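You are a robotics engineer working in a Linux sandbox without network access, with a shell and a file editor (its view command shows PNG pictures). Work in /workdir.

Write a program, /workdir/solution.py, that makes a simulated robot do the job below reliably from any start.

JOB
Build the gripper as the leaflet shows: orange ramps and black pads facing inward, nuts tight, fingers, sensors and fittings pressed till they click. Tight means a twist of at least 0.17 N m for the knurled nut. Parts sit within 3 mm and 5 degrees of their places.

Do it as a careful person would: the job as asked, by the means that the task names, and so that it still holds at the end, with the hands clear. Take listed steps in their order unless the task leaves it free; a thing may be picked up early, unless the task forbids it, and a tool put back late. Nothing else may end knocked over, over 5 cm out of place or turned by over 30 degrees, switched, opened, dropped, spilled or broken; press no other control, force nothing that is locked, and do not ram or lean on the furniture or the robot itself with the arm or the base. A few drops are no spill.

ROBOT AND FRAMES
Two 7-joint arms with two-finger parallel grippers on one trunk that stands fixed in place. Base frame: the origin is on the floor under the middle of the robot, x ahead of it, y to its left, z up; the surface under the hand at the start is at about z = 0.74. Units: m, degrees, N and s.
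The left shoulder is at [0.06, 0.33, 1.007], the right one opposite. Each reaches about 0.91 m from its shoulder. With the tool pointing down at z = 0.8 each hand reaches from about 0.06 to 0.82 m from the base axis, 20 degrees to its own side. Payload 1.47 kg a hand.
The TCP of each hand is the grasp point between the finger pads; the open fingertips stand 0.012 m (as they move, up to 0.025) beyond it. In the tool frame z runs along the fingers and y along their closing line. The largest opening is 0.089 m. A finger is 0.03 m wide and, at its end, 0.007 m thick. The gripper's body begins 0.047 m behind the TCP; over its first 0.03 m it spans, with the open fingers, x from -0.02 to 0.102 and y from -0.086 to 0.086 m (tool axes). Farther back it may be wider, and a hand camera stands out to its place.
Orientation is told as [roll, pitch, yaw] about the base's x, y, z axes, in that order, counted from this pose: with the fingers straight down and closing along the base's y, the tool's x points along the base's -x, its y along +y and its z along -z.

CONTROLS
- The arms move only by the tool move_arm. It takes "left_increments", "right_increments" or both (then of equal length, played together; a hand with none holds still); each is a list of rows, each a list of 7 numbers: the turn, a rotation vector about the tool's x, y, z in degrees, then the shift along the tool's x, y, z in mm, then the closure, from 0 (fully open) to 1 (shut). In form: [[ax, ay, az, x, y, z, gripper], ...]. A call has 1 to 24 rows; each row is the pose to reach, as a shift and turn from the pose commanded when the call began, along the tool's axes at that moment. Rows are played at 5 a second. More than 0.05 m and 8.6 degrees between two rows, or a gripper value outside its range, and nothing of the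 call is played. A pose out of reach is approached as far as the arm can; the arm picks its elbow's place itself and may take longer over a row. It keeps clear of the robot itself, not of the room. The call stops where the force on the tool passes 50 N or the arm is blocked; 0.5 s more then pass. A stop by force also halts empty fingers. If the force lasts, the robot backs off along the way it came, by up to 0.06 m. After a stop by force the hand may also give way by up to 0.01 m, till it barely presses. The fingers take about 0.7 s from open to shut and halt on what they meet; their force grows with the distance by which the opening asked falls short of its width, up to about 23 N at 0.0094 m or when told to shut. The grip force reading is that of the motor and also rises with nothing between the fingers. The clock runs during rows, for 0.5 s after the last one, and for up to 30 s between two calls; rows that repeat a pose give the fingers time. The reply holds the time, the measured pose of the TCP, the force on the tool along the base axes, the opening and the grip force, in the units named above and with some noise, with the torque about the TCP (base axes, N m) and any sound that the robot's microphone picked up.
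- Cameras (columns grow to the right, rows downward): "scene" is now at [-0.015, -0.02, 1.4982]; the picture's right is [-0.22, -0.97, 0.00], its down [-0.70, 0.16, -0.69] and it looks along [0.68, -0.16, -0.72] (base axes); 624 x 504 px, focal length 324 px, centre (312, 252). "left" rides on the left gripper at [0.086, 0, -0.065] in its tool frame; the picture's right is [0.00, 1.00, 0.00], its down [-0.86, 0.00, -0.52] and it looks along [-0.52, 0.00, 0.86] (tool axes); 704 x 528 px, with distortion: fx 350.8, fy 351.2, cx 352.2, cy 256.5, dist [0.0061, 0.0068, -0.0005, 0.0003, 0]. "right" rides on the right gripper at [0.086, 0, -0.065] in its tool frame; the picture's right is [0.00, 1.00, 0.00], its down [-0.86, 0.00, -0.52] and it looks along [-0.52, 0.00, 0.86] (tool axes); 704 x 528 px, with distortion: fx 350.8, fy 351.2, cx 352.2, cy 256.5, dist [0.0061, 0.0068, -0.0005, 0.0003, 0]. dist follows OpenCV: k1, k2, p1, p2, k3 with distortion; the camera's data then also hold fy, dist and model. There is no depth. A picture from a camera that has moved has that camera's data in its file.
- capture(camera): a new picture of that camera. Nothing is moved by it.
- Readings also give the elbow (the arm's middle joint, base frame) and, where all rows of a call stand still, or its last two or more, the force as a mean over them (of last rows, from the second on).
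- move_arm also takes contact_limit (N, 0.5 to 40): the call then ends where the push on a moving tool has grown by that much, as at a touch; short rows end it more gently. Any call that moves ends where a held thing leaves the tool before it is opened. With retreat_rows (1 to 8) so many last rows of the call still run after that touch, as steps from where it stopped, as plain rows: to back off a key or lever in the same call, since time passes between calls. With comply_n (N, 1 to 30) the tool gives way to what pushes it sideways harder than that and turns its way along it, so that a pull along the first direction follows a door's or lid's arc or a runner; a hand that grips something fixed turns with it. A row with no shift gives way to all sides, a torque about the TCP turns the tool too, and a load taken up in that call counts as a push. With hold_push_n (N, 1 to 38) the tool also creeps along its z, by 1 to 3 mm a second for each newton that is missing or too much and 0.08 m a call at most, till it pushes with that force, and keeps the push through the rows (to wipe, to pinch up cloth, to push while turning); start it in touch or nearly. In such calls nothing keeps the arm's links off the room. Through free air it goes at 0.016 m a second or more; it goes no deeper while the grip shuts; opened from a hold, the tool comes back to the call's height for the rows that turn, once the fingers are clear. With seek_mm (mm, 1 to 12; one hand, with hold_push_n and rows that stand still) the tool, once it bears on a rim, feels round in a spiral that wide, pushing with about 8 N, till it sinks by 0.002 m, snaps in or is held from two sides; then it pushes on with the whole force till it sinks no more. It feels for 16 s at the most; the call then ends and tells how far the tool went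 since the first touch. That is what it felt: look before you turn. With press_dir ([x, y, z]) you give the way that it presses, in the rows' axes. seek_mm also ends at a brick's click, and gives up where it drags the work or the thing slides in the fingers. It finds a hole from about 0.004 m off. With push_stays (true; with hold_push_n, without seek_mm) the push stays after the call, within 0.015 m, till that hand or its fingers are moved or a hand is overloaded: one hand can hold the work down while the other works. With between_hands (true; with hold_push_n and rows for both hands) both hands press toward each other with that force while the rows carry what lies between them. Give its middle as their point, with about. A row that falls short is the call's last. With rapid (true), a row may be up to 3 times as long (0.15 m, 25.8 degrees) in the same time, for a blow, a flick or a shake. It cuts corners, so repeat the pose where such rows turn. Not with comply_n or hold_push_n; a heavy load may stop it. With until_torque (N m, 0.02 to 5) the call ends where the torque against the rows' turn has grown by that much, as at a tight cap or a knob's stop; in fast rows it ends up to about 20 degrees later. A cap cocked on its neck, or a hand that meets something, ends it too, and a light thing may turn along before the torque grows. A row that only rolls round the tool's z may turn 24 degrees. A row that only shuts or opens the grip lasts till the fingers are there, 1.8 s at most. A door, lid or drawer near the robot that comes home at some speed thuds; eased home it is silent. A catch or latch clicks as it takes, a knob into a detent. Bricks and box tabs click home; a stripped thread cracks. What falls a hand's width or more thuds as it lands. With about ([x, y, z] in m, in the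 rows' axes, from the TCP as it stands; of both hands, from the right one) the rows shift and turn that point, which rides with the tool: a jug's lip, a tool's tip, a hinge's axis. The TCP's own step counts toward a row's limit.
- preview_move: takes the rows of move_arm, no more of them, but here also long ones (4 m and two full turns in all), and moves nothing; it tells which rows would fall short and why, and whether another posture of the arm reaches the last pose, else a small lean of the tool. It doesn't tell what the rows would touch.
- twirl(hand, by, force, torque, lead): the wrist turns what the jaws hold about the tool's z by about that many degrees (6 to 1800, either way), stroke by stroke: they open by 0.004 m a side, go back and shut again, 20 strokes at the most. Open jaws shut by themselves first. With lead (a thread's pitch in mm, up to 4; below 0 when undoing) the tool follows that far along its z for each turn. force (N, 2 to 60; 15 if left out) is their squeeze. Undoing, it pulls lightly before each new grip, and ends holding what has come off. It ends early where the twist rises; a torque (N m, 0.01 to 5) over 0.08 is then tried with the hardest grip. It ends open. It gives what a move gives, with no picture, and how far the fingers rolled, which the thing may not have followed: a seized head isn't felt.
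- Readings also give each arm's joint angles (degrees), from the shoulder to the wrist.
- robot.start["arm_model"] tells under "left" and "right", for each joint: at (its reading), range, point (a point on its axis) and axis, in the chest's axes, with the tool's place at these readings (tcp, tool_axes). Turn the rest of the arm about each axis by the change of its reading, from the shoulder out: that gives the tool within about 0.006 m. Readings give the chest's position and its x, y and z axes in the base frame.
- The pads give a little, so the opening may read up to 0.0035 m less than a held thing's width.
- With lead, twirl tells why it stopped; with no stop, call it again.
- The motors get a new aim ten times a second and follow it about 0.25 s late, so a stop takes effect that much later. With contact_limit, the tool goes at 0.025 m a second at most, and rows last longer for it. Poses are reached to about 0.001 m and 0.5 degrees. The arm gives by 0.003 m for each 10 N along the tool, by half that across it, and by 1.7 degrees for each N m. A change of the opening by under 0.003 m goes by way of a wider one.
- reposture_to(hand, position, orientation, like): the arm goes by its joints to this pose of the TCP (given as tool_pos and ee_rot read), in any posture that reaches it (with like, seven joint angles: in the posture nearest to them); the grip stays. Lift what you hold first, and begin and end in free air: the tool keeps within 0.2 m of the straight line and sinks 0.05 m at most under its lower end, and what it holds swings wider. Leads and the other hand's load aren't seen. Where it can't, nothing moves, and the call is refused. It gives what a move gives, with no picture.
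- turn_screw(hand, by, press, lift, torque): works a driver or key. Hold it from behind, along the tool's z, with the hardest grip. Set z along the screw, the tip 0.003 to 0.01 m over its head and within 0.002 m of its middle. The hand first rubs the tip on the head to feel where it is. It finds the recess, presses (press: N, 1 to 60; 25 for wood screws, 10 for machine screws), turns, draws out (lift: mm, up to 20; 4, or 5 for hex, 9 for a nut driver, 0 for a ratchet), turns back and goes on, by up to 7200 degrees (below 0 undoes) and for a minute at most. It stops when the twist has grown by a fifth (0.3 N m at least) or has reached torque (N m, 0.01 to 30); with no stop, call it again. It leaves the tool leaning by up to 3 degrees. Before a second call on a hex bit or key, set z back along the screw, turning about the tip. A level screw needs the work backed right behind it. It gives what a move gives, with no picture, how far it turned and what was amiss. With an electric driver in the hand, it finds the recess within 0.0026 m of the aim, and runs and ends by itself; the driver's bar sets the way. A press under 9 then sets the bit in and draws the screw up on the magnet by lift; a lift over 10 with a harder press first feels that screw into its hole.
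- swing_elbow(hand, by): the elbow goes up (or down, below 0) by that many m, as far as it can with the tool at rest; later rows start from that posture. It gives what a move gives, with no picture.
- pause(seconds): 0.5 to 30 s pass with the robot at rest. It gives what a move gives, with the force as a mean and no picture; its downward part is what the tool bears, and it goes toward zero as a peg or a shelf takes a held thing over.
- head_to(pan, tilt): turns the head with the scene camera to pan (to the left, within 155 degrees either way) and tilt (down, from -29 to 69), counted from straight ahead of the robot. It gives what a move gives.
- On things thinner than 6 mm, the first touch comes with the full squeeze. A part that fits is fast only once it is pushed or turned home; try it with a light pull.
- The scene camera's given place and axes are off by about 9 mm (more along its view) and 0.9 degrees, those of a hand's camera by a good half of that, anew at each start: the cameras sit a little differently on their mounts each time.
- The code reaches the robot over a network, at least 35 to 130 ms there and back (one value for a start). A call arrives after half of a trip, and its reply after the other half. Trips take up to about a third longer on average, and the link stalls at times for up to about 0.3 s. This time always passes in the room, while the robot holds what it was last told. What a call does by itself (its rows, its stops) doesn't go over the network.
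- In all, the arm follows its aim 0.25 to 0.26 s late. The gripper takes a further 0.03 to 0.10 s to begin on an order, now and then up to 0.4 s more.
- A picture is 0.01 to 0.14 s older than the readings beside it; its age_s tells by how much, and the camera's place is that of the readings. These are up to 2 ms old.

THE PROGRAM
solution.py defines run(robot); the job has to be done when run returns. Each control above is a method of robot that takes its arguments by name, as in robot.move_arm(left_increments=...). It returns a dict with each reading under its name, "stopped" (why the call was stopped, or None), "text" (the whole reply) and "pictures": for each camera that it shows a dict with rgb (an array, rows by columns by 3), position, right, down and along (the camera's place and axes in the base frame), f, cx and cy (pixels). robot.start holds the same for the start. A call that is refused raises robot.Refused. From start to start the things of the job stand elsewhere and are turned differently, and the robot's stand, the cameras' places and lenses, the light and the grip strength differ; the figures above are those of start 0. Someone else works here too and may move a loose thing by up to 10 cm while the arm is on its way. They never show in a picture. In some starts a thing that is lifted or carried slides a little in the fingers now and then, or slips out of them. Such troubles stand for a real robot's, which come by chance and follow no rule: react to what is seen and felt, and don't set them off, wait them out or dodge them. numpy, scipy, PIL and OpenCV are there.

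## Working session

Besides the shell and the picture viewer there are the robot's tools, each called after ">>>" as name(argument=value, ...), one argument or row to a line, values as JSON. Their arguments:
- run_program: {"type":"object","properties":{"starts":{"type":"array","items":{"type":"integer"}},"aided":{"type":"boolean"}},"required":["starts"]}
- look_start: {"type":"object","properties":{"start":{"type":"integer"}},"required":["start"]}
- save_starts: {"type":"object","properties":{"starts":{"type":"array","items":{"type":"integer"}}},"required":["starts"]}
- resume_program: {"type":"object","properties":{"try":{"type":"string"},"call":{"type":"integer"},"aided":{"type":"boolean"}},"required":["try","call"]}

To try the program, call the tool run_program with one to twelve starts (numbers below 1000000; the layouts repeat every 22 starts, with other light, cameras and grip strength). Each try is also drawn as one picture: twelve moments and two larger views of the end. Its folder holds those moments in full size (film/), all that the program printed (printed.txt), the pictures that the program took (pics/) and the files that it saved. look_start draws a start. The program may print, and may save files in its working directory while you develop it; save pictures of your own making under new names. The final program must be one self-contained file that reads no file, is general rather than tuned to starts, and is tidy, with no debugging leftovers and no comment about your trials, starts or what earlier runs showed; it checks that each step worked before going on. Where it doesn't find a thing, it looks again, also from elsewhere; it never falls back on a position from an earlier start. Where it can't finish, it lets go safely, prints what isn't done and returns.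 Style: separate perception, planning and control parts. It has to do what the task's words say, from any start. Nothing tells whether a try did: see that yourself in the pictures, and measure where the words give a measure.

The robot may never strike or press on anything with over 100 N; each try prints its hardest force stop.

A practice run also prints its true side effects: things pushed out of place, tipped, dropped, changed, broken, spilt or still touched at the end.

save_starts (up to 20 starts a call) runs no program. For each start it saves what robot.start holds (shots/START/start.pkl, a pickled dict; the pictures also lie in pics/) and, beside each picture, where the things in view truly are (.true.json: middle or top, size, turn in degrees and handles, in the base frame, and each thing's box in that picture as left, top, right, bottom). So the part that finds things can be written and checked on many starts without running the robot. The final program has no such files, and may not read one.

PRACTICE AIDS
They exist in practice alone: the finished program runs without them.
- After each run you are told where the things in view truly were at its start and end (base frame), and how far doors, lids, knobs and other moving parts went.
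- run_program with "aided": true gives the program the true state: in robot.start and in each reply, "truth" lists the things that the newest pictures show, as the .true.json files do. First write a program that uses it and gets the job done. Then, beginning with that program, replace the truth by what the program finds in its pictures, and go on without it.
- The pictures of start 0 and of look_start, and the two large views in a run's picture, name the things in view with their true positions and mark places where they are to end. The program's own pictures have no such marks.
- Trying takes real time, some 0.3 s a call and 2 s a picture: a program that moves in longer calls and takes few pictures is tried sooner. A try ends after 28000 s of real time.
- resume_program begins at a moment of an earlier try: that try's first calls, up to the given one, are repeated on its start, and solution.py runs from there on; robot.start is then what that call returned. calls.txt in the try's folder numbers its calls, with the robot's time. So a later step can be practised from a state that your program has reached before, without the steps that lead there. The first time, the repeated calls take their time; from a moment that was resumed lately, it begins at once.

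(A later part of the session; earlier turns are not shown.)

```bash
cd /workdir && cat src/j_job.py
```

```text
# ======================================================================================================================
# The job
# ======================================================================================================================

TABLE_HEIGHT = 740.0
FIRST_LOOKS = (("right", 500, -80, -15), ("left", 500, 120, 15), ("right", 480, -330, -15), ("right", 400, -80, -15))

# Pictures for the right hand, mirrored for the left: the point looked at (from the body), bearing, slant and distance.
SURVEY = (((-110, -130, 0), 0, 15, 290), ((-15, 0, 54), -10, 40, 190), ((-40, -230, 0), -60, 25, 290),
          ((-15, 0, 54), -90, 5, 180), ((70, -130, 0), -170, 20, 270), ((-15, 0, 54), -180, 35, 180),
          ((-15, 0, 54), -270, 5, 180), ((0, -130, 0), -270, 30, 280))
SEARCH = (((-170, -60, 0), 0, 5, 260), ((-120, -280, 0), -30, 10, 260), ((130, -300, 0), -20, 30, 280),
          ((140, -80, 0), 0, 25, 250), ((0, -80, 10), -260, 45, 200), ((40, -30, 10), -190, 40, 210))

TRIES_PER_SEAT, PLANS_PER_MOVE = 14, 12
PITCH, THREAD = 1.0, 6.2  # the nuts' pitch, and their way on the studs
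TORQUE = 0.23  # N m; a nut is tight from 0.17 on


class Job:
    """Fills the seats in the leaflet's order. After any trouble it clears the hands, looks again and plans anew."""

    def __init__(self, robot):
        self.rig = Rig(robot)
        self.arms = {arm.side: arm for arm in self.rig.arms}
        self.bench = self.planner = None
        self.surveyed, self.surveys = False, 0
        self.carried = self.imprint = None  # the move whose part is in a hand, and how it lies there
        self.fixed = None  # the last seat whose part was felt to be home and fast
        self.overlooked = []  # places at which a close view didn't show the part that was mapped there

    @property
    def open_seats(self):
        return SEATS[self.bench.filled if self.bench else 0:]

    def build(self):
        for arm in self.rig.arms:
            with contextlib.suppress(Trouble):
                arm.park()
        for seat in SEATS:
            for _ in range(TRIES_PER_SEAT):
                if seat not in self.open_seats:
                    break
                try:
                    self.advance(seat)
                except (Trouble, ArithmeticError, LookupError, ValueError, cv2.error) as trouble:
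                    print(f"{seat.name}: {trouble}")
                    self.clear_hands()
                    self.surveyed = False
            if seat in self.open_seats:
                return

    def advance(self, seat):
        """Makes one move toward filling the seat."""
        if not self.surveyed:
            self.survey(seat)
            if (seat.fixing == "lay" or self.fixed is seat) and self.bench.fill():
                return
        arm, move = self.plan(seat)
        self.take(arm, move)
        if move.way_out is not None:
            self.bring(arm, move)
        if move.seat:
            self.fit(arm, move)
        else:
            self.set_down(arm, move)

    def plan(self, seat):
        """The next move that the robot's own preview agrees with, and its arm made ready."""
        for _ in range(PLANS_PER_MOVE):
            move = self.planner.next_move(seat)
            if move is None:
                break
            arm = self.ready(move.reach.side)
            beyond = arm.shortfall([move.hover, move.grasp, move.arrival, move.release])
            if beyond is None:
                return arm, move
            self.planner.avoid(move.reach, move.grasp if beyond < 2 else move.release, 2)
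        self.planner.failures.clear()
        raise Trouble("there is no way to take such a part")

    # Getting about ----------------------------------------------------------------------------------------------------

    def space(self):
        """For moves among the parts; or, as long as they aren't mapped, well above them and short of the leaflet."""
        if self.surveyed:
            return Space.on(self.bench, self.carried and self.carried.part)
        if not self.bench:
            return Space(TABLE_HEIGHT + 90)
        x, y, z = self.bench.body[:3, 3]
        return Space(z + 90, self.bench.assembly + [(leaflet_shape(x + 165, y - 600, y + 600, z), np.eye(4))])

    def travel(self, arm, goal):
        shapes = [(hand_shape(round(max(arm.opening, arm.asked_opening))), np.eye(4))]
        if self.carried:
            shapes.append((self.carried.part.kind.shape, inverse(self.carried.grip.tool)))
        waypoints = route(arm.reach, self.space(), shapes, arm.aim, goal, arm.roll)
        if waypoints is None:
            raise Trouble(f"the {arm.side} hand has no free way")
        arm.go(waypoints)

    def withdraw(self, arm):
        """Takes an empty hand up out of the work and parks it."""
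        rise = TABLE_HEIGHT + 200 - arm.aim[2, 3]
        if rise > 0:
            lifted = shifted(arm.aim, min(rise, 40) * Z)
            inward = np.clip(arm.reach.stretch(lifted) - 570, 0, 50) * arm.reach.inward(lifted)
            with contextlib.suppress(Trouble):
                arm.go([lifted, shifted(arm.aim, rise * Z + inward)])
        with contextlib.suppress(Trouble):
            arm.go([shifted(arm.aim, max(arm.home[2, 3] - arm.aim[2, 3], 0) * Z - 30 * X), arm.home])
        with contextlib.suppress(Trouble):
            arm.park()
        if not arm.parked:
            raise Trouble(f"the {arm.side} arm didn't get out of the way")

    def ready(self, side):
        """That arm, in a good posture and with the other one out of its way."""
        for arm in self.rig.arms:
            if arm.cramped if arm.side == side else not arm.parked:
                self.withdraw(arm)
        return self.arms[side]

    def clear_hands(self):
        """Sets down what is held and parks both arms."""
        for arm in self.rig.arms:
            if arm.holds and self.carried:
                with contextlib.suppress(Trouble):
                    self.put_aside(arm, self.carried)
            if not arm.parked:
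                with contextlib.suppress(Trouble):
                    if arm.closure == 1.0:
                        arm.let_go(max(arm.opening + 8, 12))
                    self.carried = None
                    self.withdraw(arm)

    # Looking ----------------------------------------------------------------------------------------------------------

    def find_body(self):
        for side, x, y, yaw in FIRST_LOOKS:
            arm = self.ready(side)
            self.travel(arm, frame((x, y, TABLE_HEIGHT + 260), attitude(yaw)))
            body, support = find_body(arm.look(), TABLE_HEIGHT)
            if support > 0.45:
                return body
        raise Trouble("the gripper's body isn't in sight")

    def photograph(self, plan):
        """Takes the pictures of a plan with both hands, from other bearings at each survey."""
        views, aside = [], wrapped(17 * self.surveys, 60)
        for side in sorted(self.arms, key=lambda side: self.arms[side].parked):
            arm, mirror = self.ready(side), self.arms[side].reach.sign
            arm.set_opening(FULL_OPENING)
            for point, heading, slant, distance in plan:
                target = self.bench.body[:3, 3] + np.multiply(point, (1, mirror, 1))
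                pose = viewpoint(arm.reach, self.space(), target, mirror * heading + aside, slant, distance)
                try:
                    if pose is not None:
                        self.travel(arm, pose)
                        views.append(arm.look())
                except Trouble:
                    self.withdraw(arm)
        return views

    def survey(self, seat):
        """Maps the bench; the first time, it also finds the body and where the cameras really sit."""
        if not self.planner:
            self.bench = None
            self.bench = Bench(self.find_body())
        views = self.photograph(SURVEY)
        if not self.planner:
            self.bench.body, agreeing = calibrate(views, self.bench.body)
            if len(agreeing) < 2 or min(agreeing.values()) < 3:
                raise Trouble("the pictures of the body don't agree")
            self.planner = Planner(self.bench, [arm.reach for arm in self.rig.arms])
        self.bench.map(views)
        if self.bench.missing:
            self.bench.map(views + self.photograph(SEARCH), thorough=True)
        self.surveys += 1
        if not any(part.kind is seat.kind for part in self.bench.loose):
            raise Trouble("no such part is in sight")
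        self.surveyed = True

    def relocate(self, arm, part):
        """Takes a close look at the part. The map is believed instead if it has shown the part there a second time."""
        pose = locate(arm.look(), part, self.bench)
        if pose is not None:
            part.pose = pose
        elif not any(np.linalg.norm(part.middle - place) < 3 for place in self.overlooked):
            self.overlooked.append(part.middle)
            raise Trouble("the part isn't where it was")

    def check_load(self, arm, move):
        """Looks at the part in the hand, and takes a slide into the grip."""
        slide = self.imprint.slide(arm.look())
        if slide is not None:
            move.grip = replace(move.grip, tool=inverse(shifted(self.imprint.held, slide * Z)))

    # Handling ---------------------------------------------------------------------------------------------------------

    def take(self, arm, move):
        """Closes the fingers on the part and notes how it lies between them."""
        arm.set_opening(move.opening)
        self.travel(arm, move.hover)
        if move.way_out is not None:
            self.relocate(arm, move.part)
        if arm.feel([shifted(move.hover, -12 * move.way_in), move.grasp], 4) > 2.5 and arm.feel([move.grasp], 3) > 2.5:
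            self.give_up(arm, move, "the fingers met something on their way to the part")
        if abs(arm.grip() - move.grip.width) > 3.5:
            self.give_up(arm, move, "the fingers didn't close on the part")
        planned, middle = inverse(move.grip.tool), move.part.kind.shape.middle
        error = carry(inverse(arm.pose), move.part.middle) - carry(planned, middle)
        expected = shifted(planned, error * (1, 0, 1))
        self.imprint = Imprint(arm.look(), move.part.kind, expected, self.bench.things(without=move.part))
        move.grip = replace(move.grip, tool=inverse(self.imprint.held))
        self.carried = move

    def give_up(self, arm, move, reason):
        """Leaves the part where it is, and backs off."""
        self.planner.avoid(move.reach, move.grasp)
        self.carried = None
        arm.let_go(move.opening)
        arm.feel([move.hover], 10)
        raise Trouble(reason)

    def bring(self, arm, move):
        """Lifts the part and carries it to above its goal."""
        start = arm.aim
        if arm.feel([shifted(start, 3 * Z + 15 * move.way_out), shifted(start, HOVER * move.way_out)], 10) > 5:
            arm.feel([start], 10)
            self.give_up(arm, move, "the part doesn't come free")
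        self.travel(arm, move.arrival)
        if abs(arm.opening - move.grip.width) > 3.5:
            raise Trouble("the part has shifted in the fingers")
        self.check_load(arm, move)
        if move.seat:
            arm.feel([shifted(move.release, (move.seat.depth + 4) * Z)], 4)

    def put_aside(self, arm, move):
        """Takes the part in the hand to a free place on the table."""
        rise = move.arrival[2, 3] - arm.aim[2, 3]
        if rise > 0 and level_gap(arm.aim, move.release) < 15 and arm.feel([shifted(arm.aim, rise * Z)], 15) > 5:
            raise Trouble("the part doesn't come free")
        move = self.carried = (self.planner.to_table(move, move.seat) or self.planner.to_table(move, None)
                               or replace(move, goal=move.part.pose, seat=None))
        self.travel(arm, move.arrival)
        self.check_load(arm, move)
        self.set_down(arm, move)

    def set_down(self, arm, move):
        for limit in (3, 5):
            arm.feel([shifted(move.release, height * Z) for height in (min(15, self.height(arm, move)), -10)], limit)
            if self.height(arm, move) < 2:
                break
        if self.height(arm, move) > 12:
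            self.planner.avoid(move.reach, move.release, 2)
            raise Trouble("the place on the table isn't free")
        self.let_go(arm, move, HOVER)
        move.part.pose = settled(move.part.kind, move.goal, self.bench.ground.z)

    def let_go(self, arm, move, rise):
        arm.let_go(move.opening)
        self.carried = None
        arm.go([shifted(arm.aim, 10 * Z), shifted(arm.aim, rise * Z)], 15)

    @staticmethod
    def height(arm, move):
        """How far the part in the hand is above its goal."""
        return arm.pose[2, 3] - move.release[2, 3]

    # Fitting ----------------------------------------------------------------------------------------------------------

    def fit(self, arm, move):
        """Sends the part home, makes it fast, lets go and looks whether it is there."""
        seat = move.seat
        self.rig.sounds.clear()
        self.insert(arm, move, THREAD if seat.fixing == "screw" else 0.0)
        if seat.fixing == "click":
            self.latch(arm, move)
        elif seat.fixing == "screw":
            self.screw_down(arm, move)
        self.let_go(arm, move, 35)
        if self.rig.latched is False:
            raise Trouble("the part has come loose again")
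        self.fixed, pose = seat, pose_in_seat([arm.look()], seat, self.bench)
        move.part.pose = move.part.pose if pose is None else pose
        if pose is None or not self.bench.fill():
            raise Trouble("the part isn't seen in its place")

    def insert(self, arm, move, level):
        """Lowers the part till it rests so far above its seat: gently, feeling round for the way, and more firmly."""
        for limit, seeking in ((6, False), (8, True), (12, False), (8, True)):
            target = shifted(move.release, level * Z)
            if seeking:
                arm.seek(10, 3)
                self.check_load(arm, move)
                target = shifted(arm.aim, (level - self.height(arm, move)) * Z)
            if self.height(arm, move) > level - 1 or seeking:
                arm.feel([shifted(target, -(1 + limit / 3) * Z)], limit)
            if self.height(arm, move) < level + 1.5 or self.rig.latched:
                return
        self.planner.avoid(move.reach, move.release)
        raise Trouble("the part doesn't go in")

    def latch(self, arm, move):
        """Presses the part till it clicks, or holds against a light pull."""
        for force in (11, 15, 19):
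            arm.ease()
            if self.rig.latched:
                return
            arm.seek(force, 2)
        if not self.rig.latched:
            pressed = self.height(arm, move)
            arm.feel([shifted(arm.aim, 2.5 * Z)], 3)
            if self.height(arm, move) > pressed + 1.2 or self.rig.latched is False:
                raise Trouble("the part doesn't click home")

    def screw_down(self, arm, move):
        """Turns the nut down till it is tight. One that binds early is backed off and started again."""
        way = min(self.height(arm, move), THREAD)
        for _ in range(3):
            turned = self.tighten(arm, move, way)
            if turned > 360 * (way / PITCH - 1.5):
                return
            arm.twirl(-(turned + 90), 2 * TORQUE, -PITCH)
            arm.let_go(move.opening)
        raise Trouble("the nut binds before it is down")

    def tighten(self, arm, move, way):
        """Turns the nut, which has so far to go, till the twist has risen twice running. Returns the angle turned."""
        turned, stops = 0.0, 0
        while True:
            rolled, risen = arm.twirl(90 if stops else 720, TORQUE, PITCH)
            turned, stops = turned + rolled, stops + 1 if risen else 0
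            if stops == 2:
                return turned
            if turned > 360 * (way / PITCH + 4) or rolled < 1 and not risen:
                raise Trouble("the nut doesn't tighten")
            arm.go([shifted(move.release, max(way - turned / 360 * PITCH, 0) * Z)])


def run(robot):
    job = Job(robot)
    try:
        job.build()
    finally:
        job.clear_hands()
        undone = ", ".join(seat.name for seat in job.open_seats)
        print(f"Not done: {undone}" if undone else "The gripper is built.")
```

```bash
cd /workdir && cat src/a_head.py src/i_control.py src/g_space.py
```

```text
"""Builds the parallel gripper of the leaflet with a two-armed robot.

Parts of this file: geometry, models of the kit, perception, planning, control, and the job itself.
Lengths are in mm and angles in degrees, except where the robot is called.
"""
import contextlib
import functools
import itertools
import re
from dataclasses import dataclass, field, replace

import cv2
import numpy as np
from scipy import ndimage
from scipy.optimize import least_squares
from scipy.spatial import ConvexHull
from scipy.spatial.transform import Rotation



# ======================================================================================================================
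# Control
# ======================================================================================================================

ROWS_PER_CALL = 22
GIVE = 0.3  # mm for each N along the tool
HOME_JOINTS = [-125, 22, 103, 118, -23, 69, -22]


class Trouble(Exception):
    """A step didn't work out; the job may try it again."""


def nearest_on(poses, pose):
    """The pose on a path that lies nearest to another."""
    line = [blend(a, b, share) for a, b in zip(poses, poses[1:]) for share in np.linspace(0, 1, 16)]
    return min(line, key=lambda other: np.linalg.norm(other[:3, 3] - pose[:3, 3]))


class Aim:
    """A Kalman filter for an arm's commanded pose, from which rows count but which no reading tells."""
    FRESH, ARRIVAL, DRIFT = (np.diag(np.repeat(spread, 3) ** 2) for spread in ((1.0, 0.3), (0.7, 0.12), (0.07, 0.02)))

    def __init__(self, pose):
        self.pose, self.doubt = pose, self.FRESH.copy()

    def follow(self, pose):
        """Over a step, an error in the turn grows into one in the place."""
        growth = np.eye(6)
        growth[:3, 3:] = np.cross(np.eye(3), np.radians(pose[:3, 3] - self.pose[:3, 3])).T
        self.pose, self.doubt = pose, growth @ self.doubt @ growth.T + self.DRIFT

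    def blur(self, way):
        self.doubt[:3, :3] += np.outer(way, way)

    def correct(self, measured):
        """Takes in the pose at which the arm has come to rest in free air."""
        miss = np.r_[measured[:3, 3] - self.pose[:3, 3], turn_vector(measured[:3, :3] @ self.pose[:3, :3].T)]
        surprising = miss ** 2 > 12 * np.diag(self.doubt + self.ARRIVAL)
        doubt = self.doubt + np.diag(surprising * miss ** 2)
        gain = doubt @ np.linalg.inv(doubt + self.ARRIVAL)
        self.pose, self.doubt = nudged(self.pose, gain @ miss), doubt - gain @ doubt


class Rig:
    """The robot with its latest readings."""

    def __init__(self, robot):
        self.robot, self.readings, self.sounds = robot, robot.start, []
        self.arms = [Arm(self, side) for side in ("left", "right")]

    def call(self, name, **arguments):
        try:
            self.readings = getattr(self.robot, name)(**arguments)
        except self.robot.Refused as refusal:
            raise Trouble(f"{name} was refused: {refusal}") from None
        self.sounds += re.findall(r"snap|click|pop", str(self.readings.get("heard", "")))
        return self.readings

    @property
    def latched(self):
        """Whether the last latch that was heard took hold; None if none was heard."""
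        return self.sounds[-1] != "pop" if self.sounds else None


class Arm:
    """One arm with its gripper and camera."""

    def __init__(self, rig, side):
        self.rig, self.side = rig, side
        start = rig.robot.start
        shoulder = start["arm_model"][side]["point"][0] @ np.asarray(start["chest axes"]) + start["chest position"]
        self.reach = Reach(side, 1000 * shoulder)
        self.closure = 0.0
        self.take_aim()
        self.mount = Mount(inverse(self.pose) @ stated_pose(self.picture()))

    def reading(self, name):
        return np.asarray(self.rig.readings[f"{self.side}_{name}"], float)

    @property
    def pose(self):
        rotation = Rotation.from_euler("xyz", self.reading("ee_rot"), degrees=True).as_matrix()
        return frame(1000 * self.reading("tool_pos"), rotation @ DOWN)

    @property
    def aim(self):
        return self.commanded.pose

    @property
    def opening(self):
        return 1000 * float(self.reading("grip_width"))

    @property
    def roll(self):
        return float(self.reading("joint angles")[6])

    def rows(self, poses):
        rows, last = [], np.zeros(3)
        for step in (inverse(self.aim) @ pose for pose in poses):
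            short = turn_vector(step[:3, :3])
            last = min(short, short - 360 * unit(short), key=lambda way: np.linalg.norm(way - last))
            rows.append(np.r_[last, step[:3, 3], self.closure].tolist())
        return {f"{self.side}_increments": rows}

    def play(self, poses, **options):
        """Plays poses that lie a row apart. Returns whether a touch, as asked by contact_limit, ended them."""
        for played in range(0, len(poses), ROWS_PER_CALL):
            batch, began = poses[played:played + ROWS_PER_CALL], self.aim
            reply = self.rig.call("move_arm", **self.rows(batch), **options)
            if "on the row's line" in (reply["stopped"] or ""):
                self.commanded.follow(nearest_on([began] + batch, self.pose))
                self.commanded.blur(2 * unit(batch[-1][:3, 3] - began[:3, 3]))
                return True
            if reply["stopped"] or "out of reach" in reply["text"]:
                self.take_aim()
                raise Trouble(f"the {self.side} hand was held up: {reply['stopped'] or 'out of reach'}")
            self.commanded.follow(batch[-1])
        return False

    def take_aim(self):
        """Starts anew from the measured pose, after a call that left the commanded one unknown."""
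        self.commanded = Aim(self.pose)

    def through(self, waypoints, step=40.0):
        poses, roll = [self.aim], self.roll
        for waypoint in waypoints:
            poses += self.reach.between(poses[-1], waypoint, step, roll)
            roll = None
        return poses[1:]

    def go(self, waypoints, step=40.0):
        """Moves through free air and comes to rest."""
        self.play(self.through(waypoints, step) + [waypoints[-1]] * 2)
        self.commanded.correct(self.pose)

    def feel(self, waypoints, limit):
        """Moves slowly till it is there or the push has grown by the limit; stops pushing. Returns the way left."""
        began, poses = self.aim, self.through(waypoints, 4.0)
        if not self.play(poses + poses[-1:] * 2, contact_limit=limit):
            reached = nearest_on([began] + poses, self.pose)
            if np.linalg.norm(self.reading("ft_force")) < 1.8:
                self.commanded.correct(self.pose)
            elif gap_between(reached, self.aim)[0] > 2:
                self.play([reached] * 3)
        return gap_between(self.pose, waypoints[-1])[0]

    def ease(self):
        """Stops pulling at a part that has snapped in just as the hand gave way."""
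        pull = -self.reading("ft_force")[2]
        if pull > 2:
            self.play([shifted(self.aim, -GIVE * pull * Z)] * 3)
            self.take_aim()

    def grip(self):
        self.closure = 1.0
        self.play([self.aim] * 4)
        return self.opening

    def let_go(self, opening):
        self.set_opening(opening)
        self.play([self.aim] * 4)

    @property
    def holds(self):
        return self.closure == 1.0 and self.opening > 3

    def seek(self, force, width):
        """Pushes down and feels round for an opening."""
        try:
            self.rig.call("move_arm", **self.rows([self.aim] * 4), hold_push_n=force, seek_mm=width,
                          press_dir=(-Z @ self.aim[:3, :3]).tolist())
        finally:
            self.take_aim()

    def twirl(self, degrees, torque, lead):
        """Turns what is between the fingers. Returns how far they rolled, and whether the twist rose to the torque."""
        try:
            reply = self.rig.call("twirl", hand=self.side, by=degrees, force=15, torque=torque, lead=lead)
        finally:
            self.take_aim()
            self.set_opening(self.opening)
        return reply.get("fingers rolled", 0.0), "torque asked" in (reply["stopped"] or "")

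    @property
    def home(self):
        return frame((450, -560 * self.reach.sign, 980), attitude(-170 * self.reach.sign))

    @property
    def parked(self):
        return gap_between(self.pose, self.home)[0] < 15

    @property
    def cramped(self):
        """Whether the shoulder has folded over or a joint nears the end of its range."""
        joints = self.reading("joint angles")
        return joints[1] < 3 or np.abs(joints[[0, 2, 4]]).max() > 150

    def shortfall(self, waypoints):
        """The number of the first of these poses that the arm would fall short of; None if it reaches them all."""
        poses, ends = [self.aim], []
        for number, waypoint in enumerate(waypoints):
            steps = self.reach.between(poses[-1], waypoint, 1000, None if number else self.roll, 120)
            poses, ends = poses + steps, ends + [number] * len(steps)
        try:
            row = re.search(r"fall short: rows? (\d+)", self.rig.robot.preview_move(**self.rows(poses[1:]))["text"])
        except self.rig.robot.Refused:
            return None
        return ends[int(row.group(1)) - 1] if row else None

    def park(self):
        """Goes aside, from free air, and takes up a posture with room in every joint."""
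        try:
            self.rig.call("reposture_to", hand=self.side, position=(self.home[:3, 3] / 1000).tolist(),
                          orientation=[0, 0, yaw_and_lean(self.home[:3, :3])[0]], like=HOME_JOINTS)
        finally:
            self.take_aim()

    def set_opening(self, opening):
        """Takes effect with the next rows."""
        self.closure = float(np.clip(1 - opening / FULL_OPENING, 0, 1))

    @property
    def asked_opening(self):
        return (1 - self.closure) * FULL_OPENING

    def picture(self):
        return self.rig.robot.capture(camera=self.side)["pictures"][self.side]

    def look(self):
        return View(self.picture(), self.mount, self.pose, self.opening)


# ======================================================================================================================
# Planning: reach, free space and routes
# ======================================================================================================================

ARM_LENGTH, WRIST_BACK, WRIST_ASIDE = 638.0, 247.0, 76.0
ROLL_MIDDLE, ROLL_RANGE = 157.0, 142.0
WRIST = Shape([box(both(50), both(50), both(50))], outlined=[])
CAMERA = np.array([86.0, 0.0, -65.0])
SIGHT = unit((-0.42, 0, 0.91))  # a line of sight, in the tool's frame, that passes well clear of the fingers


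class Reach:
    """Which tool poses one arm can take, and which way round its wrist gets from one to the next."""

    def __init__(self, side, shoulder):
        self.side, self.sign, self.shoulder = side, (1 if side == "right" else -1), np.asarray(shoulder, float)

    def wrist(self, pose):
        """Where the wrist's bending joint is: behind the hand, and off its axis toward the shoulder."""
        behind, axis = pose[:3, 3] - WRIST_BACK * pose[:3, 2], pose[:3, 2]
        return behind + WRIST_ASIDE * unit(np.cross(axis, np.cross(self.shoulder - behind, axis)))

    def stretch(self, pose):
        return np.linalg.norm(self.wrist(pose) - self.shoulder)

    def inward(self, pose):
        """The level direction toward the shoulder."""
        return unit((self.shoulder - pose[:3, 3]) * (1, 1, 0))

    def middle_yaw(self, pose):
        return bearing(pose[:3, 3] - WRIST_BACK * pose[:3, 2] - self.shoulder) - self.sign * ROLL_MIDDLE

    def roll(self, pose):
        """How far the last joint is from the middle of its range."""
        return self.sign * wrapped(self.middle_yaw(pose) - yaw_and_lean(pose[:3, :3])[0])

    def allows(self, pose):
        return 260 < self.stretch(pose) < ARM_LENGTH and abs(self.roll(pose)) < ROLL_RANGE

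    def strain(self, pose):
        """A cost that grows toward the ends of the arm's range."""
        return (self.roll(pose) / 90) ** 2 + max(0.0, self.stretch(pose) - 590, (400 - self.stretch(pose)) / 2) / 25

    def between(self, a, b, step=40.0, roll=None, twist=8.0):
        """Poses from a (left out) to b in even steps. `roll` is the last joint's reading at a, where known."""
        (yaw_a, lean_a), (yaw_b, lean_b) = yaw_and_lean(a[:3, :3]), yaw_and_lean(b[:3, :3])
        near_a = self.middle_yaw(a) - self.sign * (self.roll(a) if roll is None else roll)
        near_b = self.middle_yaw(b) - self.sign * self.roll(b)
        yaw_a, yaw_b = near_a + wrapped(yaw_a - near_a), near_b + wrapped(yaw_b - near_b)
        swing = abs(yaw_b - yaw_a) + np.linalg.norm(lean_b - lean_a)
        count = max(1, int(np.ceil(max(np.linalg.norm(b[:3, 3] - a[:3, 3]) / step, swing / twist))))
        steps = np.linspace(np.r_[a[:3, 3], yaw_a, lean_a], np.r_[b[:3, 3], yaw_b, lean_b], count + 1)[1:]
        return [frame(each[:3], attitude(each[3], each[4:])) for each in steps]


class Space:
    """What a hand and its load must keep clear of: the table, known things and other clutter."""

    def __init__(self, floor, things=(), clutter=np.zeros((0, 3))):
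        self.floor, self.things = floor, [(shape, inverse(pose), carry(pose, shape.middle)) for shape, pose in things]
        self.points = np.vstack([clutter] + [carry(pose, shape.wires) for shape, pose in things])

    @classmethod
    def on(cls, bench, without=None):
        leaflets = [(leaflet, np.eye(4)) for leaflet in bench.ground.leaflets]
        return cls(bench.ground.z, bench.things(without) + leaflets, bench.clutter)

    def headroom(self, shape, pose):
        return carry(pose, shape.points)[:, 2].min() - self.floor

    def gap(self, shape, pose, enough=15.0):
        """The shape's distance from everything but the table, up to `enough`."""
        corners, gap = carry(pose, shape.points), enough
        near = carry(inverse(pose), within(self.points, corners.min(axis=0), corners.max(axis=0), enough))
        for solid in shape.solids if len(near) else ():
            gap = solid.distance(within(near, *solid.bounds, gap)).min(initial=gap)
            if gap < 0:
                return gap
        for other, into, middle in self.things:
            close = corners[np.linalg.norm(corners - middle, axis=1) < other.radius + gap]
            if len(close):
                gap = min(gap, other.distance(carry(into, close)).min())
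        return gap

    def clear(self, shapes, pose, margin):
        """`shapes` are (shape, its pose in the tool's frame)."""
        return all(self.headroom(shape, pose @ held) >= margin and self.gap(shape, pose @ held, margin + 1) >= margin
                   for shape, held in shapes)

    def admits(self, reach, pose):
        """Whether the arm can take this pose with its wrist free."""
        return reach.allows(pose) and self.clear([(WRIST, np.eye(4))], frame(reach.wrist(pose)), 10)


def route(reach, space, shapes, start, goal, roll=None, margin=14.0):
    """Waypoints from start to goal: straight if that is free, else over the lowest free level; None if none is."""
    def free(waypoints):
        poses = reach.between(start, waypoints[0], 12, roll)
        for a, b in zip(waypoints, waypoints[1:]):
            poses += reach.between(a, b, 12)
        ends = [min(level_gap(pose, end) + gap_between(pose, end)[1] for end in (start, goal)) for pose in poses]
        return all(reach.stretch(pose) < ARM_LENGTH + 8 and space.clear(shapes, pose, min(margin, 2 + end / 2))
                   for pose, end in zip(poses, ends))

    if free([goal]):
        return [goal]
    for rise in (0, 25, 50, 80, 120):
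        level = max(start[2, 3], goal[2, 3]) + rise
        for inward in (0, 40):
            above = [shifted(end, (level - end[2, 3]) * Z + inward * reach.inward(end)) for end in (start, goal)]
            if free(above + [goal]):
                return above + [goal]
    return None


def viewpoint(reach, space, target, heading, slant, distance):
    """A tool pose that looks at a point, about along a bearing and at a slant from the vertical; None if none fits."""
    options = itertools.product(range(-90, 91, 15), range(-5, 50, 5), (0, 25, 50, 90))
    for aside, tried, back in sorted(options, key=lambda o: abs(o[0]) / 2 + abs(o[1] - slant) + o[2] / 3):
        across = turn(Z, heading + aside) @ Y
        rotation = attitude(heading + aside, across * (angle_between(SIGHT, Z) - tried))
        pose = frame(target - rotation @ ((distance + back) * SIGHT + CAMERA), rotation)
        if reach.allows(pose) and space.clear([(hand_shape(round(FULL_OPENING)), np.eye(4))], pose, 15):
            return pose
    return None
```

```bash
cd /workdir && cat src/d_vision.py; cat dev/first.py; cat dev/trace.py; cat dev/lib.py
```

```text
# ======================================================================================================================
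# Perception: pictures and edge fitting
# ======================================================================================================================


@dataclass(eq=False)
class Mount:
    """Where a hand camera sits, in the tool's frame, and how it sees the table's colour."""
    seat: np.ndarray
    table_tint: np.ndarray = None
    table_brightness: float = 0.0


def stated_pose(picture):
    axes = Rotation.from_matrix(np.array([picture[key] for key in ("right", "down", "along")]).T).as_matrix()
    return frame(1000 * np.asarray(picture["position"]), axes)


class View:
    """A hand camera's picture, with the pose and the opening of that hand."""

    def __init__(self, picture, mount, tool, opening):
        self.rgb, self.mount, self.tool = picture["rgb"], mount, tool
        self.focal = np.array([picture["f"], picture.get("fy", picture["f"])])
        self.centre = np.array([picture["cx"], picture["cy"]])
        self.distortion = np.asarray(picture.get("dist", np.zeros(5)), float)
        self.size = np.array(self.rgb.shape[1::-1])
        self.tones = cv2.GaussianBlur(self.rgb.astype(np.float32), (0, 0), 0.7)
        fingers = np.zeros(self.rgb.shape[:2], np.uint8)
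        for solid in hand_shape(round(opening)).solids[:6]:
            self.paint(fingers, solid.points, inverse(mount.seat), 1)
        self.open_sight = ~grown(fingers, 5)

    @property
    def pose(self):
        return self.tool @ self.mount.seat

    @property
    def eye(self):
        return self.pose[:3, 3]

    def paint(self, canvas, points, relative, value, corner=(0, 0)):
        """Fills the silhouette of a solid's points; `relative` is its pose in the camera's axes."""
        pixels = (self.pixels(carry(relative, points)) - corner) * 16
        cv2.fillConvexPoly(canvas, cv2.convexHull(pixels.round().astype(np.int32)), value, cv2.LINE_8, 4)

    def shows(self, pixels, border=3):
        """Which pixels lie in the picture and aren't covered by the hand's own fingers."""
        columns, rows, (right, bottom) = pixels[..., 0], pixels[..., 1], self.size - 1 - border
        inside = (columns > border) & (rows > border) & (columns < right) & (rows < bottom)
        return inside & sample(self.open_sight, pixels)

    def sees(self, points):
        local = carry(inverse(self.pose), points)
        return (local[:, 2] > 20) & self.shows(self.pixels(local))

    def pixels(self, points):
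        """Projects points that are given in the camera's axes."""
        x, y = (np.clip(points[:, i] / np.maximum(points[:, 2], 1.0), -3, 3) for i in (0, 1))
        k1, k2, p1, p2, k3 = self.distortion
        r = np.minimum(x * x + y * y, 2.5)
        radial = 1 + r * (k1 + r * (k2 + r * k3))
        bent = np.c_[x * radial + 2 * p1 * x * y + p2 * (r + 2 * x * x),
                     y * radial + 2 * p2 * x * y + p1 * (r + 2 * y * y)]
        return bent * self.focal + self.centre

    def project(self, points):
        return self.pixels(carry(inverse(self.pose), np.reshape(points, (-1, 3))))

    def rays(self, pixels):
        matrix = np.array([[self.focal[0], 0, self.centre[0]], [0, self.focal[1], self.centre[1]], [0, 0, 1]])
        flat = cv2.undistortPoints(np.asarray(pixels, float).reshape(-1, 1, 2), matrix, self.distortion).reshape(-1, 2)
        return np.c_[flat, np.ones(len(flat))] @ self.pose[:3, :3].T

    def on_level(self, pixels, z):
        """The points at height z that these pixels show."""
        eye, rays = self.eye, self.rays(pixels)
        return eye + rays * ((z - eye[2]) / np.minimum(rays[:, 2], -0.05))[:, None]


def best_of(rated):
    """Of pairs of a score and a finding, the one with the highest score."""
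    return max(rated, key=lambda entry: entry[0], default=(0.0, None))


def grown(mask, size):
    return cv2.dilate(mask.astype(np.uint8), np.ones((size, size), np.uint8)) > 0


def shrunk(mask, size):
    return cv2.erode(mask.astype(np.uint8), np.ones((size, size), np.uint8)) > 0


def inset(mask):
    """How far each cell lies inside the mask."""
    return cv2.distanceTransform(mask.astype(np.uint8), cv2.DIST_L2, 3)


def sample(image, pixels):
    """The image's values at the nearest pixels."""
    columns, rows = (np.clip(np.rint(pixels[..., i]).astype(int), 0, image.shape[1 - i] - 1) for i in (0, 1))
    return image[rows, columns]


@dataclass
class Outline:
    """The visible edge samples of a shape in one view."""
    points: np.ndarray
    pixels: np.ndarray
    normals: np.ndarray
    signs: np.ndarray


def outline(view, shape, relative, blockers=()):
    """`relative` is the shape's pose in the camera's axes; blockers are (shape, pose in the base frame)."""
    samples = shape.edges(inverse(relative)[:3, 3])
    local = carry(relative, samples[:, :3])
    pixels = view.pixels(local)
    tangents = view.pixels(carry(relative, samples[:, :3] + samples[:, 3:6])) - pixels
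    keep = view.shows(pixels) & (local[:, 2] > 20)
    keep &= np.linalg.norm(tangents, axis=1) * local[:, 2] > 0.25 * view.focal[0]
    for blocker, pose in blockers:
        into = inverse(pose) @ view.pose
        keep[keep] = ~blocker.hides(carry(into, local[keep]), into[:3, 3], -0.5)
    samples, pixels, normals = samples[keep], pixels[keep], unit(tangents[keep])[:, ::-1] * (1, -1)
    toward_bright = view.pixels(carry(relative, samples[:, :3] + samples[:, 6:])) - pixels
    return Outline(samples[:, :3], pixels, normals, np.sign((toward_bright * normals).sum(axis=1).round(4)))


def find_edges(view, line, reach):
    """For each sample, the offset along its normal of the likeliest edge within reach (px), and its strength."""
    if not len(line.pixels):
        return np.zeros(0), np.zeros(0)
    steps = np.arange(-np.ceil(reach) - 1.5, np.ceil(reach) + 1.6, 0.5)
    across = line.pixels[:, None] + steps[:, None] * line.normals[:, None]
    along = line.normals[:, None, ::-1] * (1, -1)
    profile = sum(cv2.remap(view.tones, (across + k * along).astype(np.float32), None, cv2.INTER_CUBIC,
                            borderMode=cv2.BORDER_REPLICATE) for k in (-1, 0, 1)) / 3
    slope = profile[:, 2:] - profile[:, :-2]
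    grey = slope.mean(axis=2)
    power = np.sqrt(grey ** 2 + 4 * ((slope - grey[..., None]) ** 2).sum(axis=2))
    power = np.where(line.signs[:, None] * grey < 0, 0, power)
    level = profile.mean(axis=(1, 2))[:, None] + 25
    before, here, after = power[:, :-2], power[:, 1:-1], power[:, 2:]
    offsets = steps[2:-2] + 0.25 * (after - before) / np.maximum(2 * here - before - after, 1e-3)
    strength = np.where((here >= before) & (here > after), here / level, 0)
    appeal = np.sqrt(strength) * np.exp(-0.5 * (np.clip(offsets, -50, 50) / reach) ** 2)
    rows, best = np.arange(len(here)), appeal.argmax(axis=1)
    strength = strength[rows, best]
    return np.where(strength > 0, offsets[rows, best], 0), strength


def trust(strength):
    return np.clip((strength - 0.015) / 0.06, 0, 1)


def fit_edges(shape, views, relative, spread, blockers=(), reaches=(4, 3, 2, 1.5, 1.2)):
    """Finds the parameters x for which the shape, at relative(x, view), lies on the pictures' edges.

    `spread` tells how far each parameter may be from zero. Returns x and the share of the visible edges that was found.
    """
    spread = np.asarray(spread, float)
    x, support = np.zeros(len(spread)), 0.0
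    for reach in reaches if views else ():
        slopes, misses, weights = [], [], []
        for view in views:
            line = outline(view, shape, relative(x, view), blockers)
            offsets, strength = find_edges(view, line, reach)
            moved = np.array([view.pixels(carry(relative(x + 0.01 * e, view), line.points)) for e in np.eye(len(x))])
            slopes.append(100 * ((moved - line.pixels) * line.normals).sum(axis=2).T)
            misses.append(offsets)
            weights.append(trust(strength))
        slopes, misses, weights = np.vstack(slopes), np.concatenate(misses), np.concatenate(weights)
        if not len(misses):
            break
        step = np.zeros(len(x))
        for scale in reach * np.array([1.0, 0.6, 0.4, 0.3, 0.3]):
            robust = weights / (1 + ((misses - slopes @ step) / scale) ** 2) / 1.5
            normal = slopes.T @ (robust[:, None] * slopes) + np.diag(spread ** -2.0)
            step = np.linalg.solve(normal, slopes.T @ (robust * misses) - x / spread ** 2)
        x = x + step
        support = float(np.mean(weights * (np.abs(misses - slopes @ step) < 1.0)))
    return x, support


@functools.lru_cache(maxsize=8)
def edge_distances(view):
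    """For each of eight bearings of an edge's normal, how far each pixel is from such an edge."""
    slopes = [cv2.Sobel(np.log(view.tones + 25), cv2.CV_32F, *order) for order in ((1, 0), (0, 1))]
    edges = cv2.Canny(*((1000 * slope).astype(np.int16) for slope in slopes), 120, 240, L2gradient=True) > 0
    across, down = slopes
    normals = np.degrees(np.arctan2(2 * (across * down).sum(axis=2), (across ** 2 - down ** 2).sum(axis=2))) / 2
    alike = [edges & (np.abs(wrapped(normals - angle, 180)) <= 22) for angle in np.arange(0, 180, 22.5)]
    return np.array([inset(~mask) for mask in alike])


def edge_nearness(shape, pose, views, shifts, slack):
    """For each shift of the shape, the share of its edges within about `slack` mm of like edges in the pictures."""
    middle, near = carry(pose, shape.middle), [np.zeros((len(shifts), 0))]
    for view in views:
        line, scale = outline(view, shape, inverse(view.pose) @ pose), np.linalg.norm(view.eye - middle) / view.focal[0]
        moves = view.project(middle + shifts) - view.project(middle)
        bearings = np.rint(np.degrees(np.arctan2(line.normals[:, 1], line.normals[:, 0])) / 22.5).astype(int) % 8
        pixels = np.clip(np.rint(line.pixels + moves[:, None]), 0, view.size - 1).astype(int)
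        near.append(np.exp(-(edge_distances(view)[bearings, pixels[..., 1], pixels[..., 0]] * (scale / slack)) ** 2))
    near = np.hstack(near)
    return near.sum(axis=1) / max(near.shape[1], 20)


def edge_support(shape, pose, views, blockers=()):
    """The share of the shape's visible edges that the pictures show at this pose."""
    found = [np.zeros(0)]
    for view in views:
        offsets, strength = find_edges(view, outline(view, shape, inverse(view.pose) @ pose, blockers), 1.5)
        found.append(trust(strength) * (np.abs(offsets) < 1.2))
    found = np.concatenate(found)
    return found.sum() / max(len(found), 20)
exec(open('/workdir/dev/lib.py').read())
def first_views(run,n=19):
    log,seats,body=pickle.load(open(f'/workdir/runs/{run}/log.pkl','rb'))
    mounts={e['side']:Mount(inverse(e['tool'])@stated_pose(e['pic'])) for e in log[:2]}
    return [View({**e['pic'],'rgb':cv2.imdecode(e['pic']['rgb'],1)},mounts[e['side']],e['tool'],e['opening']) for e in log[:n]],body

import pickle,time,atexit
np.set_printoptions(precision=2,suppress=True,linewidth=220)
_LOG=open('trace.txt','w');_J=[];_PICS=[];_TAG=['']
def _say(*a):
    t=_J[0].rig.readings['time'] if _J else 0
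    print(f'{t:6.1f}',*a,file=_LOG,flush=True)
_print=print
def print(*a,**k):
    _print(*a,**k)
    if 'file' not in k: _say('>>>',*a)
def _wrap(owner,name,after=None,before=None):
    g=globals();f=getattr(owner,name) if owner else g[name]
    def w(*a,**k):
        if before: before(*a,**k)
        r=f(*a,**k)
        if after: after(r,*a,**k)
        return r
    if owner: setattr(owner,name,w)
    else: g[name]=w
def _rel(p): return p-_J[0].bench.body[:3,3]
def _picture(self):
    c=self.rig.robot.capture(camera=self.side);p=c['pictures'][self.side]
    _PICS.append(dict(tag=_TAG[0],side=self.side,pic={**p,'rgb':cv2.imencode('.png',p['rgb'])[1]},tool=self.pose,opening=self.opening,truth=c.get('truth'),time=c.get('time')))
    return p
Arm.picture=_picture
_wrap(Job,'__init__',after=lambda r,j,*a:_J.append(j))
def _call(r,rig,name,**k):
    side=k.get('hand') or ('left' if 'left_increments' in k else 'right');a=[x for x in getattr(rig,'arms',[]) if x.side==side][0];j=_J[0]
    opts={x:y for x,y in k.items() if x in('contact_limit','seek_mm','by','torque')};ref=''
    extra={x:y for x,y in r.items() if not x.startswith(('left_','right_','text','pict','truth','chest','head','time','stopped','left joints','right joints'))}
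    if name=='move_arm' and 'contact_limit' in k and not j.carried: ref=' rel.aim '+str((a.pose-a.aim)[:3,3])
    if j.carried: ref=' rel.goal '+str((a.pose-j.carried.release)[:3,3])
    if (opts and (r['stopped'] or (j.carried and opts.get('contact_limit')!=10))) or extra or r['stopped'] or name!='move_arm':
        _say(f"     {side[0]} {name} {opts}{ref} F{a.reading('ft_force')} w{a.opening:.1f} g{a.reading('grip_force')} {(r['stopped'] or '').replace('the force on the tool changed by as much as was asked','TOUCH')[:150].split('; the commanded')[0]} {extra or ''}")
_wrap(Rig,'call',after=_call)
def _move(m,P,seat):
    if m is None: return
    _say(f"MOVE {seat.name}: {m.reach.side} {m.part.kind.name} at {_rel(m.part.middle)} up{m.part.pose[2,2]:.2f} w{m.grip.width:.0f}/{m.opening:.0f} lean{angle_between(m.grasp[:3,2],-Z):.0f} u{inverse(m.grip.tool)[0,3]:.0f} way{m.way_in if m.way_in[2]<.999 else ''}{m.way_out if m.way_out is None or m.way_out[2]<.999 else ''} st{m.reach.stretch(m.grasp):.0f}/{m.reach.stretch(m.release):.0f} roll{m.reach.roll(m.grasp):.0f}/{m.reach.roll(m.release):.0f} -> {'seat' if m.seat else _rel(m.goal[:3,3])}")
_wrap(Planner,'next_move',after=_move)
_wrap(Planner,'avoid',after=lambda r,P,reach,pose,*c:_say('  avoid',reach.side,_rel(pose[:3,3]),c))
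def _loc(r,view,part,bench):
    ev=Evidence([view],bench.things(without=part));p=part.pose if r is None else r
    _PICS[-1].update(tag='locate',kind=KINDS.index(part.kind),pose=p)
    _say(f"   locate #{len(_PICS)-1} {'NONE' if r is None else ''} d{(p-part.pose)[:2,3]} a{gap_between(p,part.pose)[1]:.1f} like {likeness(ev,part.kind,p,[view]):.2f} edge {edge_support(part.kind.shape,p,[view],ev.known):.2f} j{_J[0].arms[_PICS[-1]['side']].reading('joint angles').round().astype(int)}")
_wrap(None,'locate',after=_loc)
def _imp(r,im,view,kind,expected,blockers):
    im.kind=kind;_PICS[-1].update(tag='imprint',kind=KINDS.index(kind),pose=view.tool@im.held,expected=expected)
    _say(f"   imprint #{len(_PICS)-1} shift{(im.held-expected)[:3,3]} weight {im.weights.sum():.0f} self {im.agreement(view,0):.2f}")
_wrap(Imprint,'__init__',after=_imp)
def _inh(r,im,view):
    sc=np.array([im.agreement(view,x) for x in im.SLIDES]);far=np.abs(im.SLIDES-(r or 0))>1.2
    _PICS[-1].update(tag='held',kind=KINDS.index(im.kind),pose=view.tool@shifted(im.held,(r or 0)*Z))
    _say(f"   held #{len(_PICS)-1} {im.kind.name} {'SLID' if r is None or abs(r)>.7 else ''} {r} best {sc.max():.2f} at0 {sc[np.abs(im.SLIDES)<.6].max():.2f} other {sc[far].max():.2f}")
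_wrap(Imprint,'slide',after=_inh)
def _seat(r,views,seat,bench):
    pose=bench.body@seat.pose
    if len(views)==1: _PICS[-1].update(tag='seat',kind=KINDS.index(seat.kind),pose=pose if r is None else r,seat=seat.name)
    _say(f"   seated #{len(_PICS)-1} {seat.name} n{len(views)}",None if r is None else f"d{(r-pose)[:3,3]} a{gap_between(r,pose)[1]:.1f} edge {edge_support(seat.kind.shape,r,views,bench.assembly):.2f}")
_wrap(None,'pose_in_seat',after=_seat)
_INN=[]
_wrap(Aim,'correct',before=lambda a,m:_INN.append(np.r_[m[:3,3]-a.pose[:3,3],turn_vector(m[:3,:3]@a.pose[:3,:3].T),np.sqrt(np.diag(a.doubt))]))
_wrap(Arm,'grip',after=lambda r,a:_say(f"   grip {r:.1f} g{a.reading('grip_force')} F{a.reading('ft_force')}"))
_wrap(Bench,"map",after=lambda r,b,v,**k:_say(f'MAP {len(v)} views (to #{len(_PICS)-1}) body {b.body[:3,3]} {bearing(b.body[:,0]):.2f}: {len(b.loose)}/{len(SEATS)-b.filled}',[(p.kind.name,_rel(p.middle).round().tolist(),round(float(p.pose[2,2]),2)) for p in b.loose if p.pose[2,2]<.99 or p.middle[2]>b.body[2,3]+30], "filled",b.filled))
_run=run
def run(robot):
    t=time.time()
    try: _run(robot)
    finally:
        j=_J[0];pickle.dump((_PICS,[a.mount.seat for a in j.rig.arms],j.bench and j.bench.body),open('log.pkl','wb'));np.save('inn.npy',np.array(_INN));_print('real',round(time.time()-t),'cpu',round(time.process_time()))
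import glob,pickle,os,sys
_src=''.join(open(f).read() for f in sorted(glob.glob('/workdir/src/*.py')))
open('/tmp/allsrc.py','w').write(_src)
exec(compile(_src,'/tmp/allsrc.py','exec'))
def draw(view,items,scale=3,box_=None,gamma=.8,pad=15):
    lines=[outline(view,s,inverse(view.pose)@p) for s,p in items]
    allp=np.vstack([l.pixels for l in lines]+[np.zeros((0,2))])
    if box_ is None:
        if not len(allp): allp=np.array([[300,200.],[400,300]])
        c=(allp.min(0)+allp.max(0))/2;h=(allp.max(0)-allp.min(0)).max()/2+pad;box_=(c[0]-h,c[1]-h,c[0]+h,c[1]+h)
    if scale>20: scale=scale/(box_[2]-box_[0])
    M=np.array([[-scale,0,scale*box_[2]],[0,-scale,scale*box_[3]]],float)
    im=cv2.warpAffine(np.ascontiguousarray(view.rgb[...,::-1]),M,(int(round((box_[2]-box_[0])*scale)),int(round((box_[3]-box_[1])*scale))),flags=cv2.INTER_CUBIC)
    im=(255*(im/255.)**gamma).astype('u1')
    for p in allp@M[:,:2].T+M[:,2]: cv2.circle(im,(int(p[0]*16),int(p[1]*16)),16,(255,0,255),-1,cv2.LINE_AA,4)
    return im
def grid(ims,n=4):
    ims=list(ims)
    while len(ims)%n: ims.append(np.zeros_like(ims[0]))
    return np.vstack([np.hstack(ims[i:i+n]) for i in range(0,len(ims),n)])
np.set_printoptions(precision=2,suppress=True,linewidth=160)
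def tool_of(r,side): return frame(1000*np.array(r[side+'_tool_pos']),Rotation.from_euler('xyz',r[side+'_ee_rot'],degrees=True).as_matrix()@DOWN)
def start_view(d,side):
    T=tool_of(d,side);p=d['pictures'][side]
    return View(p,Mount(inverse(T)@stated_pose(p)),T,d[side+'_grip_width']*1000)
def load_log(path,only=None):
    log,seats,body=pickle.load(open(path,'rb'))
    mounts=dict(left=Mount(seats[0]),right=Mount(seats[1]));views=[]
    for n,e in enumerate(log):
        if only is not None and n not in only: views.append(None);continue
        v=View({**e['pic'],'rgb':cv2.imdecode(e['pic']['rgb'],1)},mounts[e['side']],e['tool'],e['opening']);v.tag=e['tag'];v.side=e['side'];v.truth=e['truth'];views.append(v)
    return views,mounts,body
NAMES={'brass piston':PISTON,'guide bar':BAR,'sliding jaw':JAW,'spacer bush':BUSH,'gripper finger':FINGER,'knurled nut':NUT,'jaw sensor':SENSOR,'blue air fitting':BLUE_FITTING,'red air fitting':RED_FITTING}
def true_parts(views):
    th={}
    for v in views:
        for t in v.truth or []:
            if t['name'] in NAMES:
                c=np.array(t['centre'])*1000
                if not any(n==t['name'] and np.linalg.norm(c-np.array(k))<5 for n,k in th): th[(t['name'],tuple(c))]=t
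    out=[]
    for (n,c),t in th.items():
        k=NAMES[n];yaw=t['yaw']+(180 if k in(JAW,FINGER) else 90)
        R=turn(Z,yaw);out.append((k,frame(np.array(c)-R@k.shape.middle,R),t['tilt']))
        if k is not BAR: out[-1][1][2,3]=740
    return out
def dataset(path):
    views,mounts,body=load_log(path)
    B,ok=calibrate(views,find_body(views[0],740)[0]);return views,B
def load_bench(n):
    B,parts,g,lf,cl=pickle.load(open(f'/workdir/dev/scene_{n}.pkl','rb'))
    G=Ground.__new__(Ground);vars(G).update(g);G.leaflets=[leaflet_shape(p[:,0].min(),p[:,1].min()+25,p[:,1].max()-25,G.z) for p in lf]
    return Bench(B,G,cl,[Part(KINDS[k],p) for k,p in parts])
REACHES=[Reach('left',(60,330,1007)),Reach('right',(60,-330,1007))]
```

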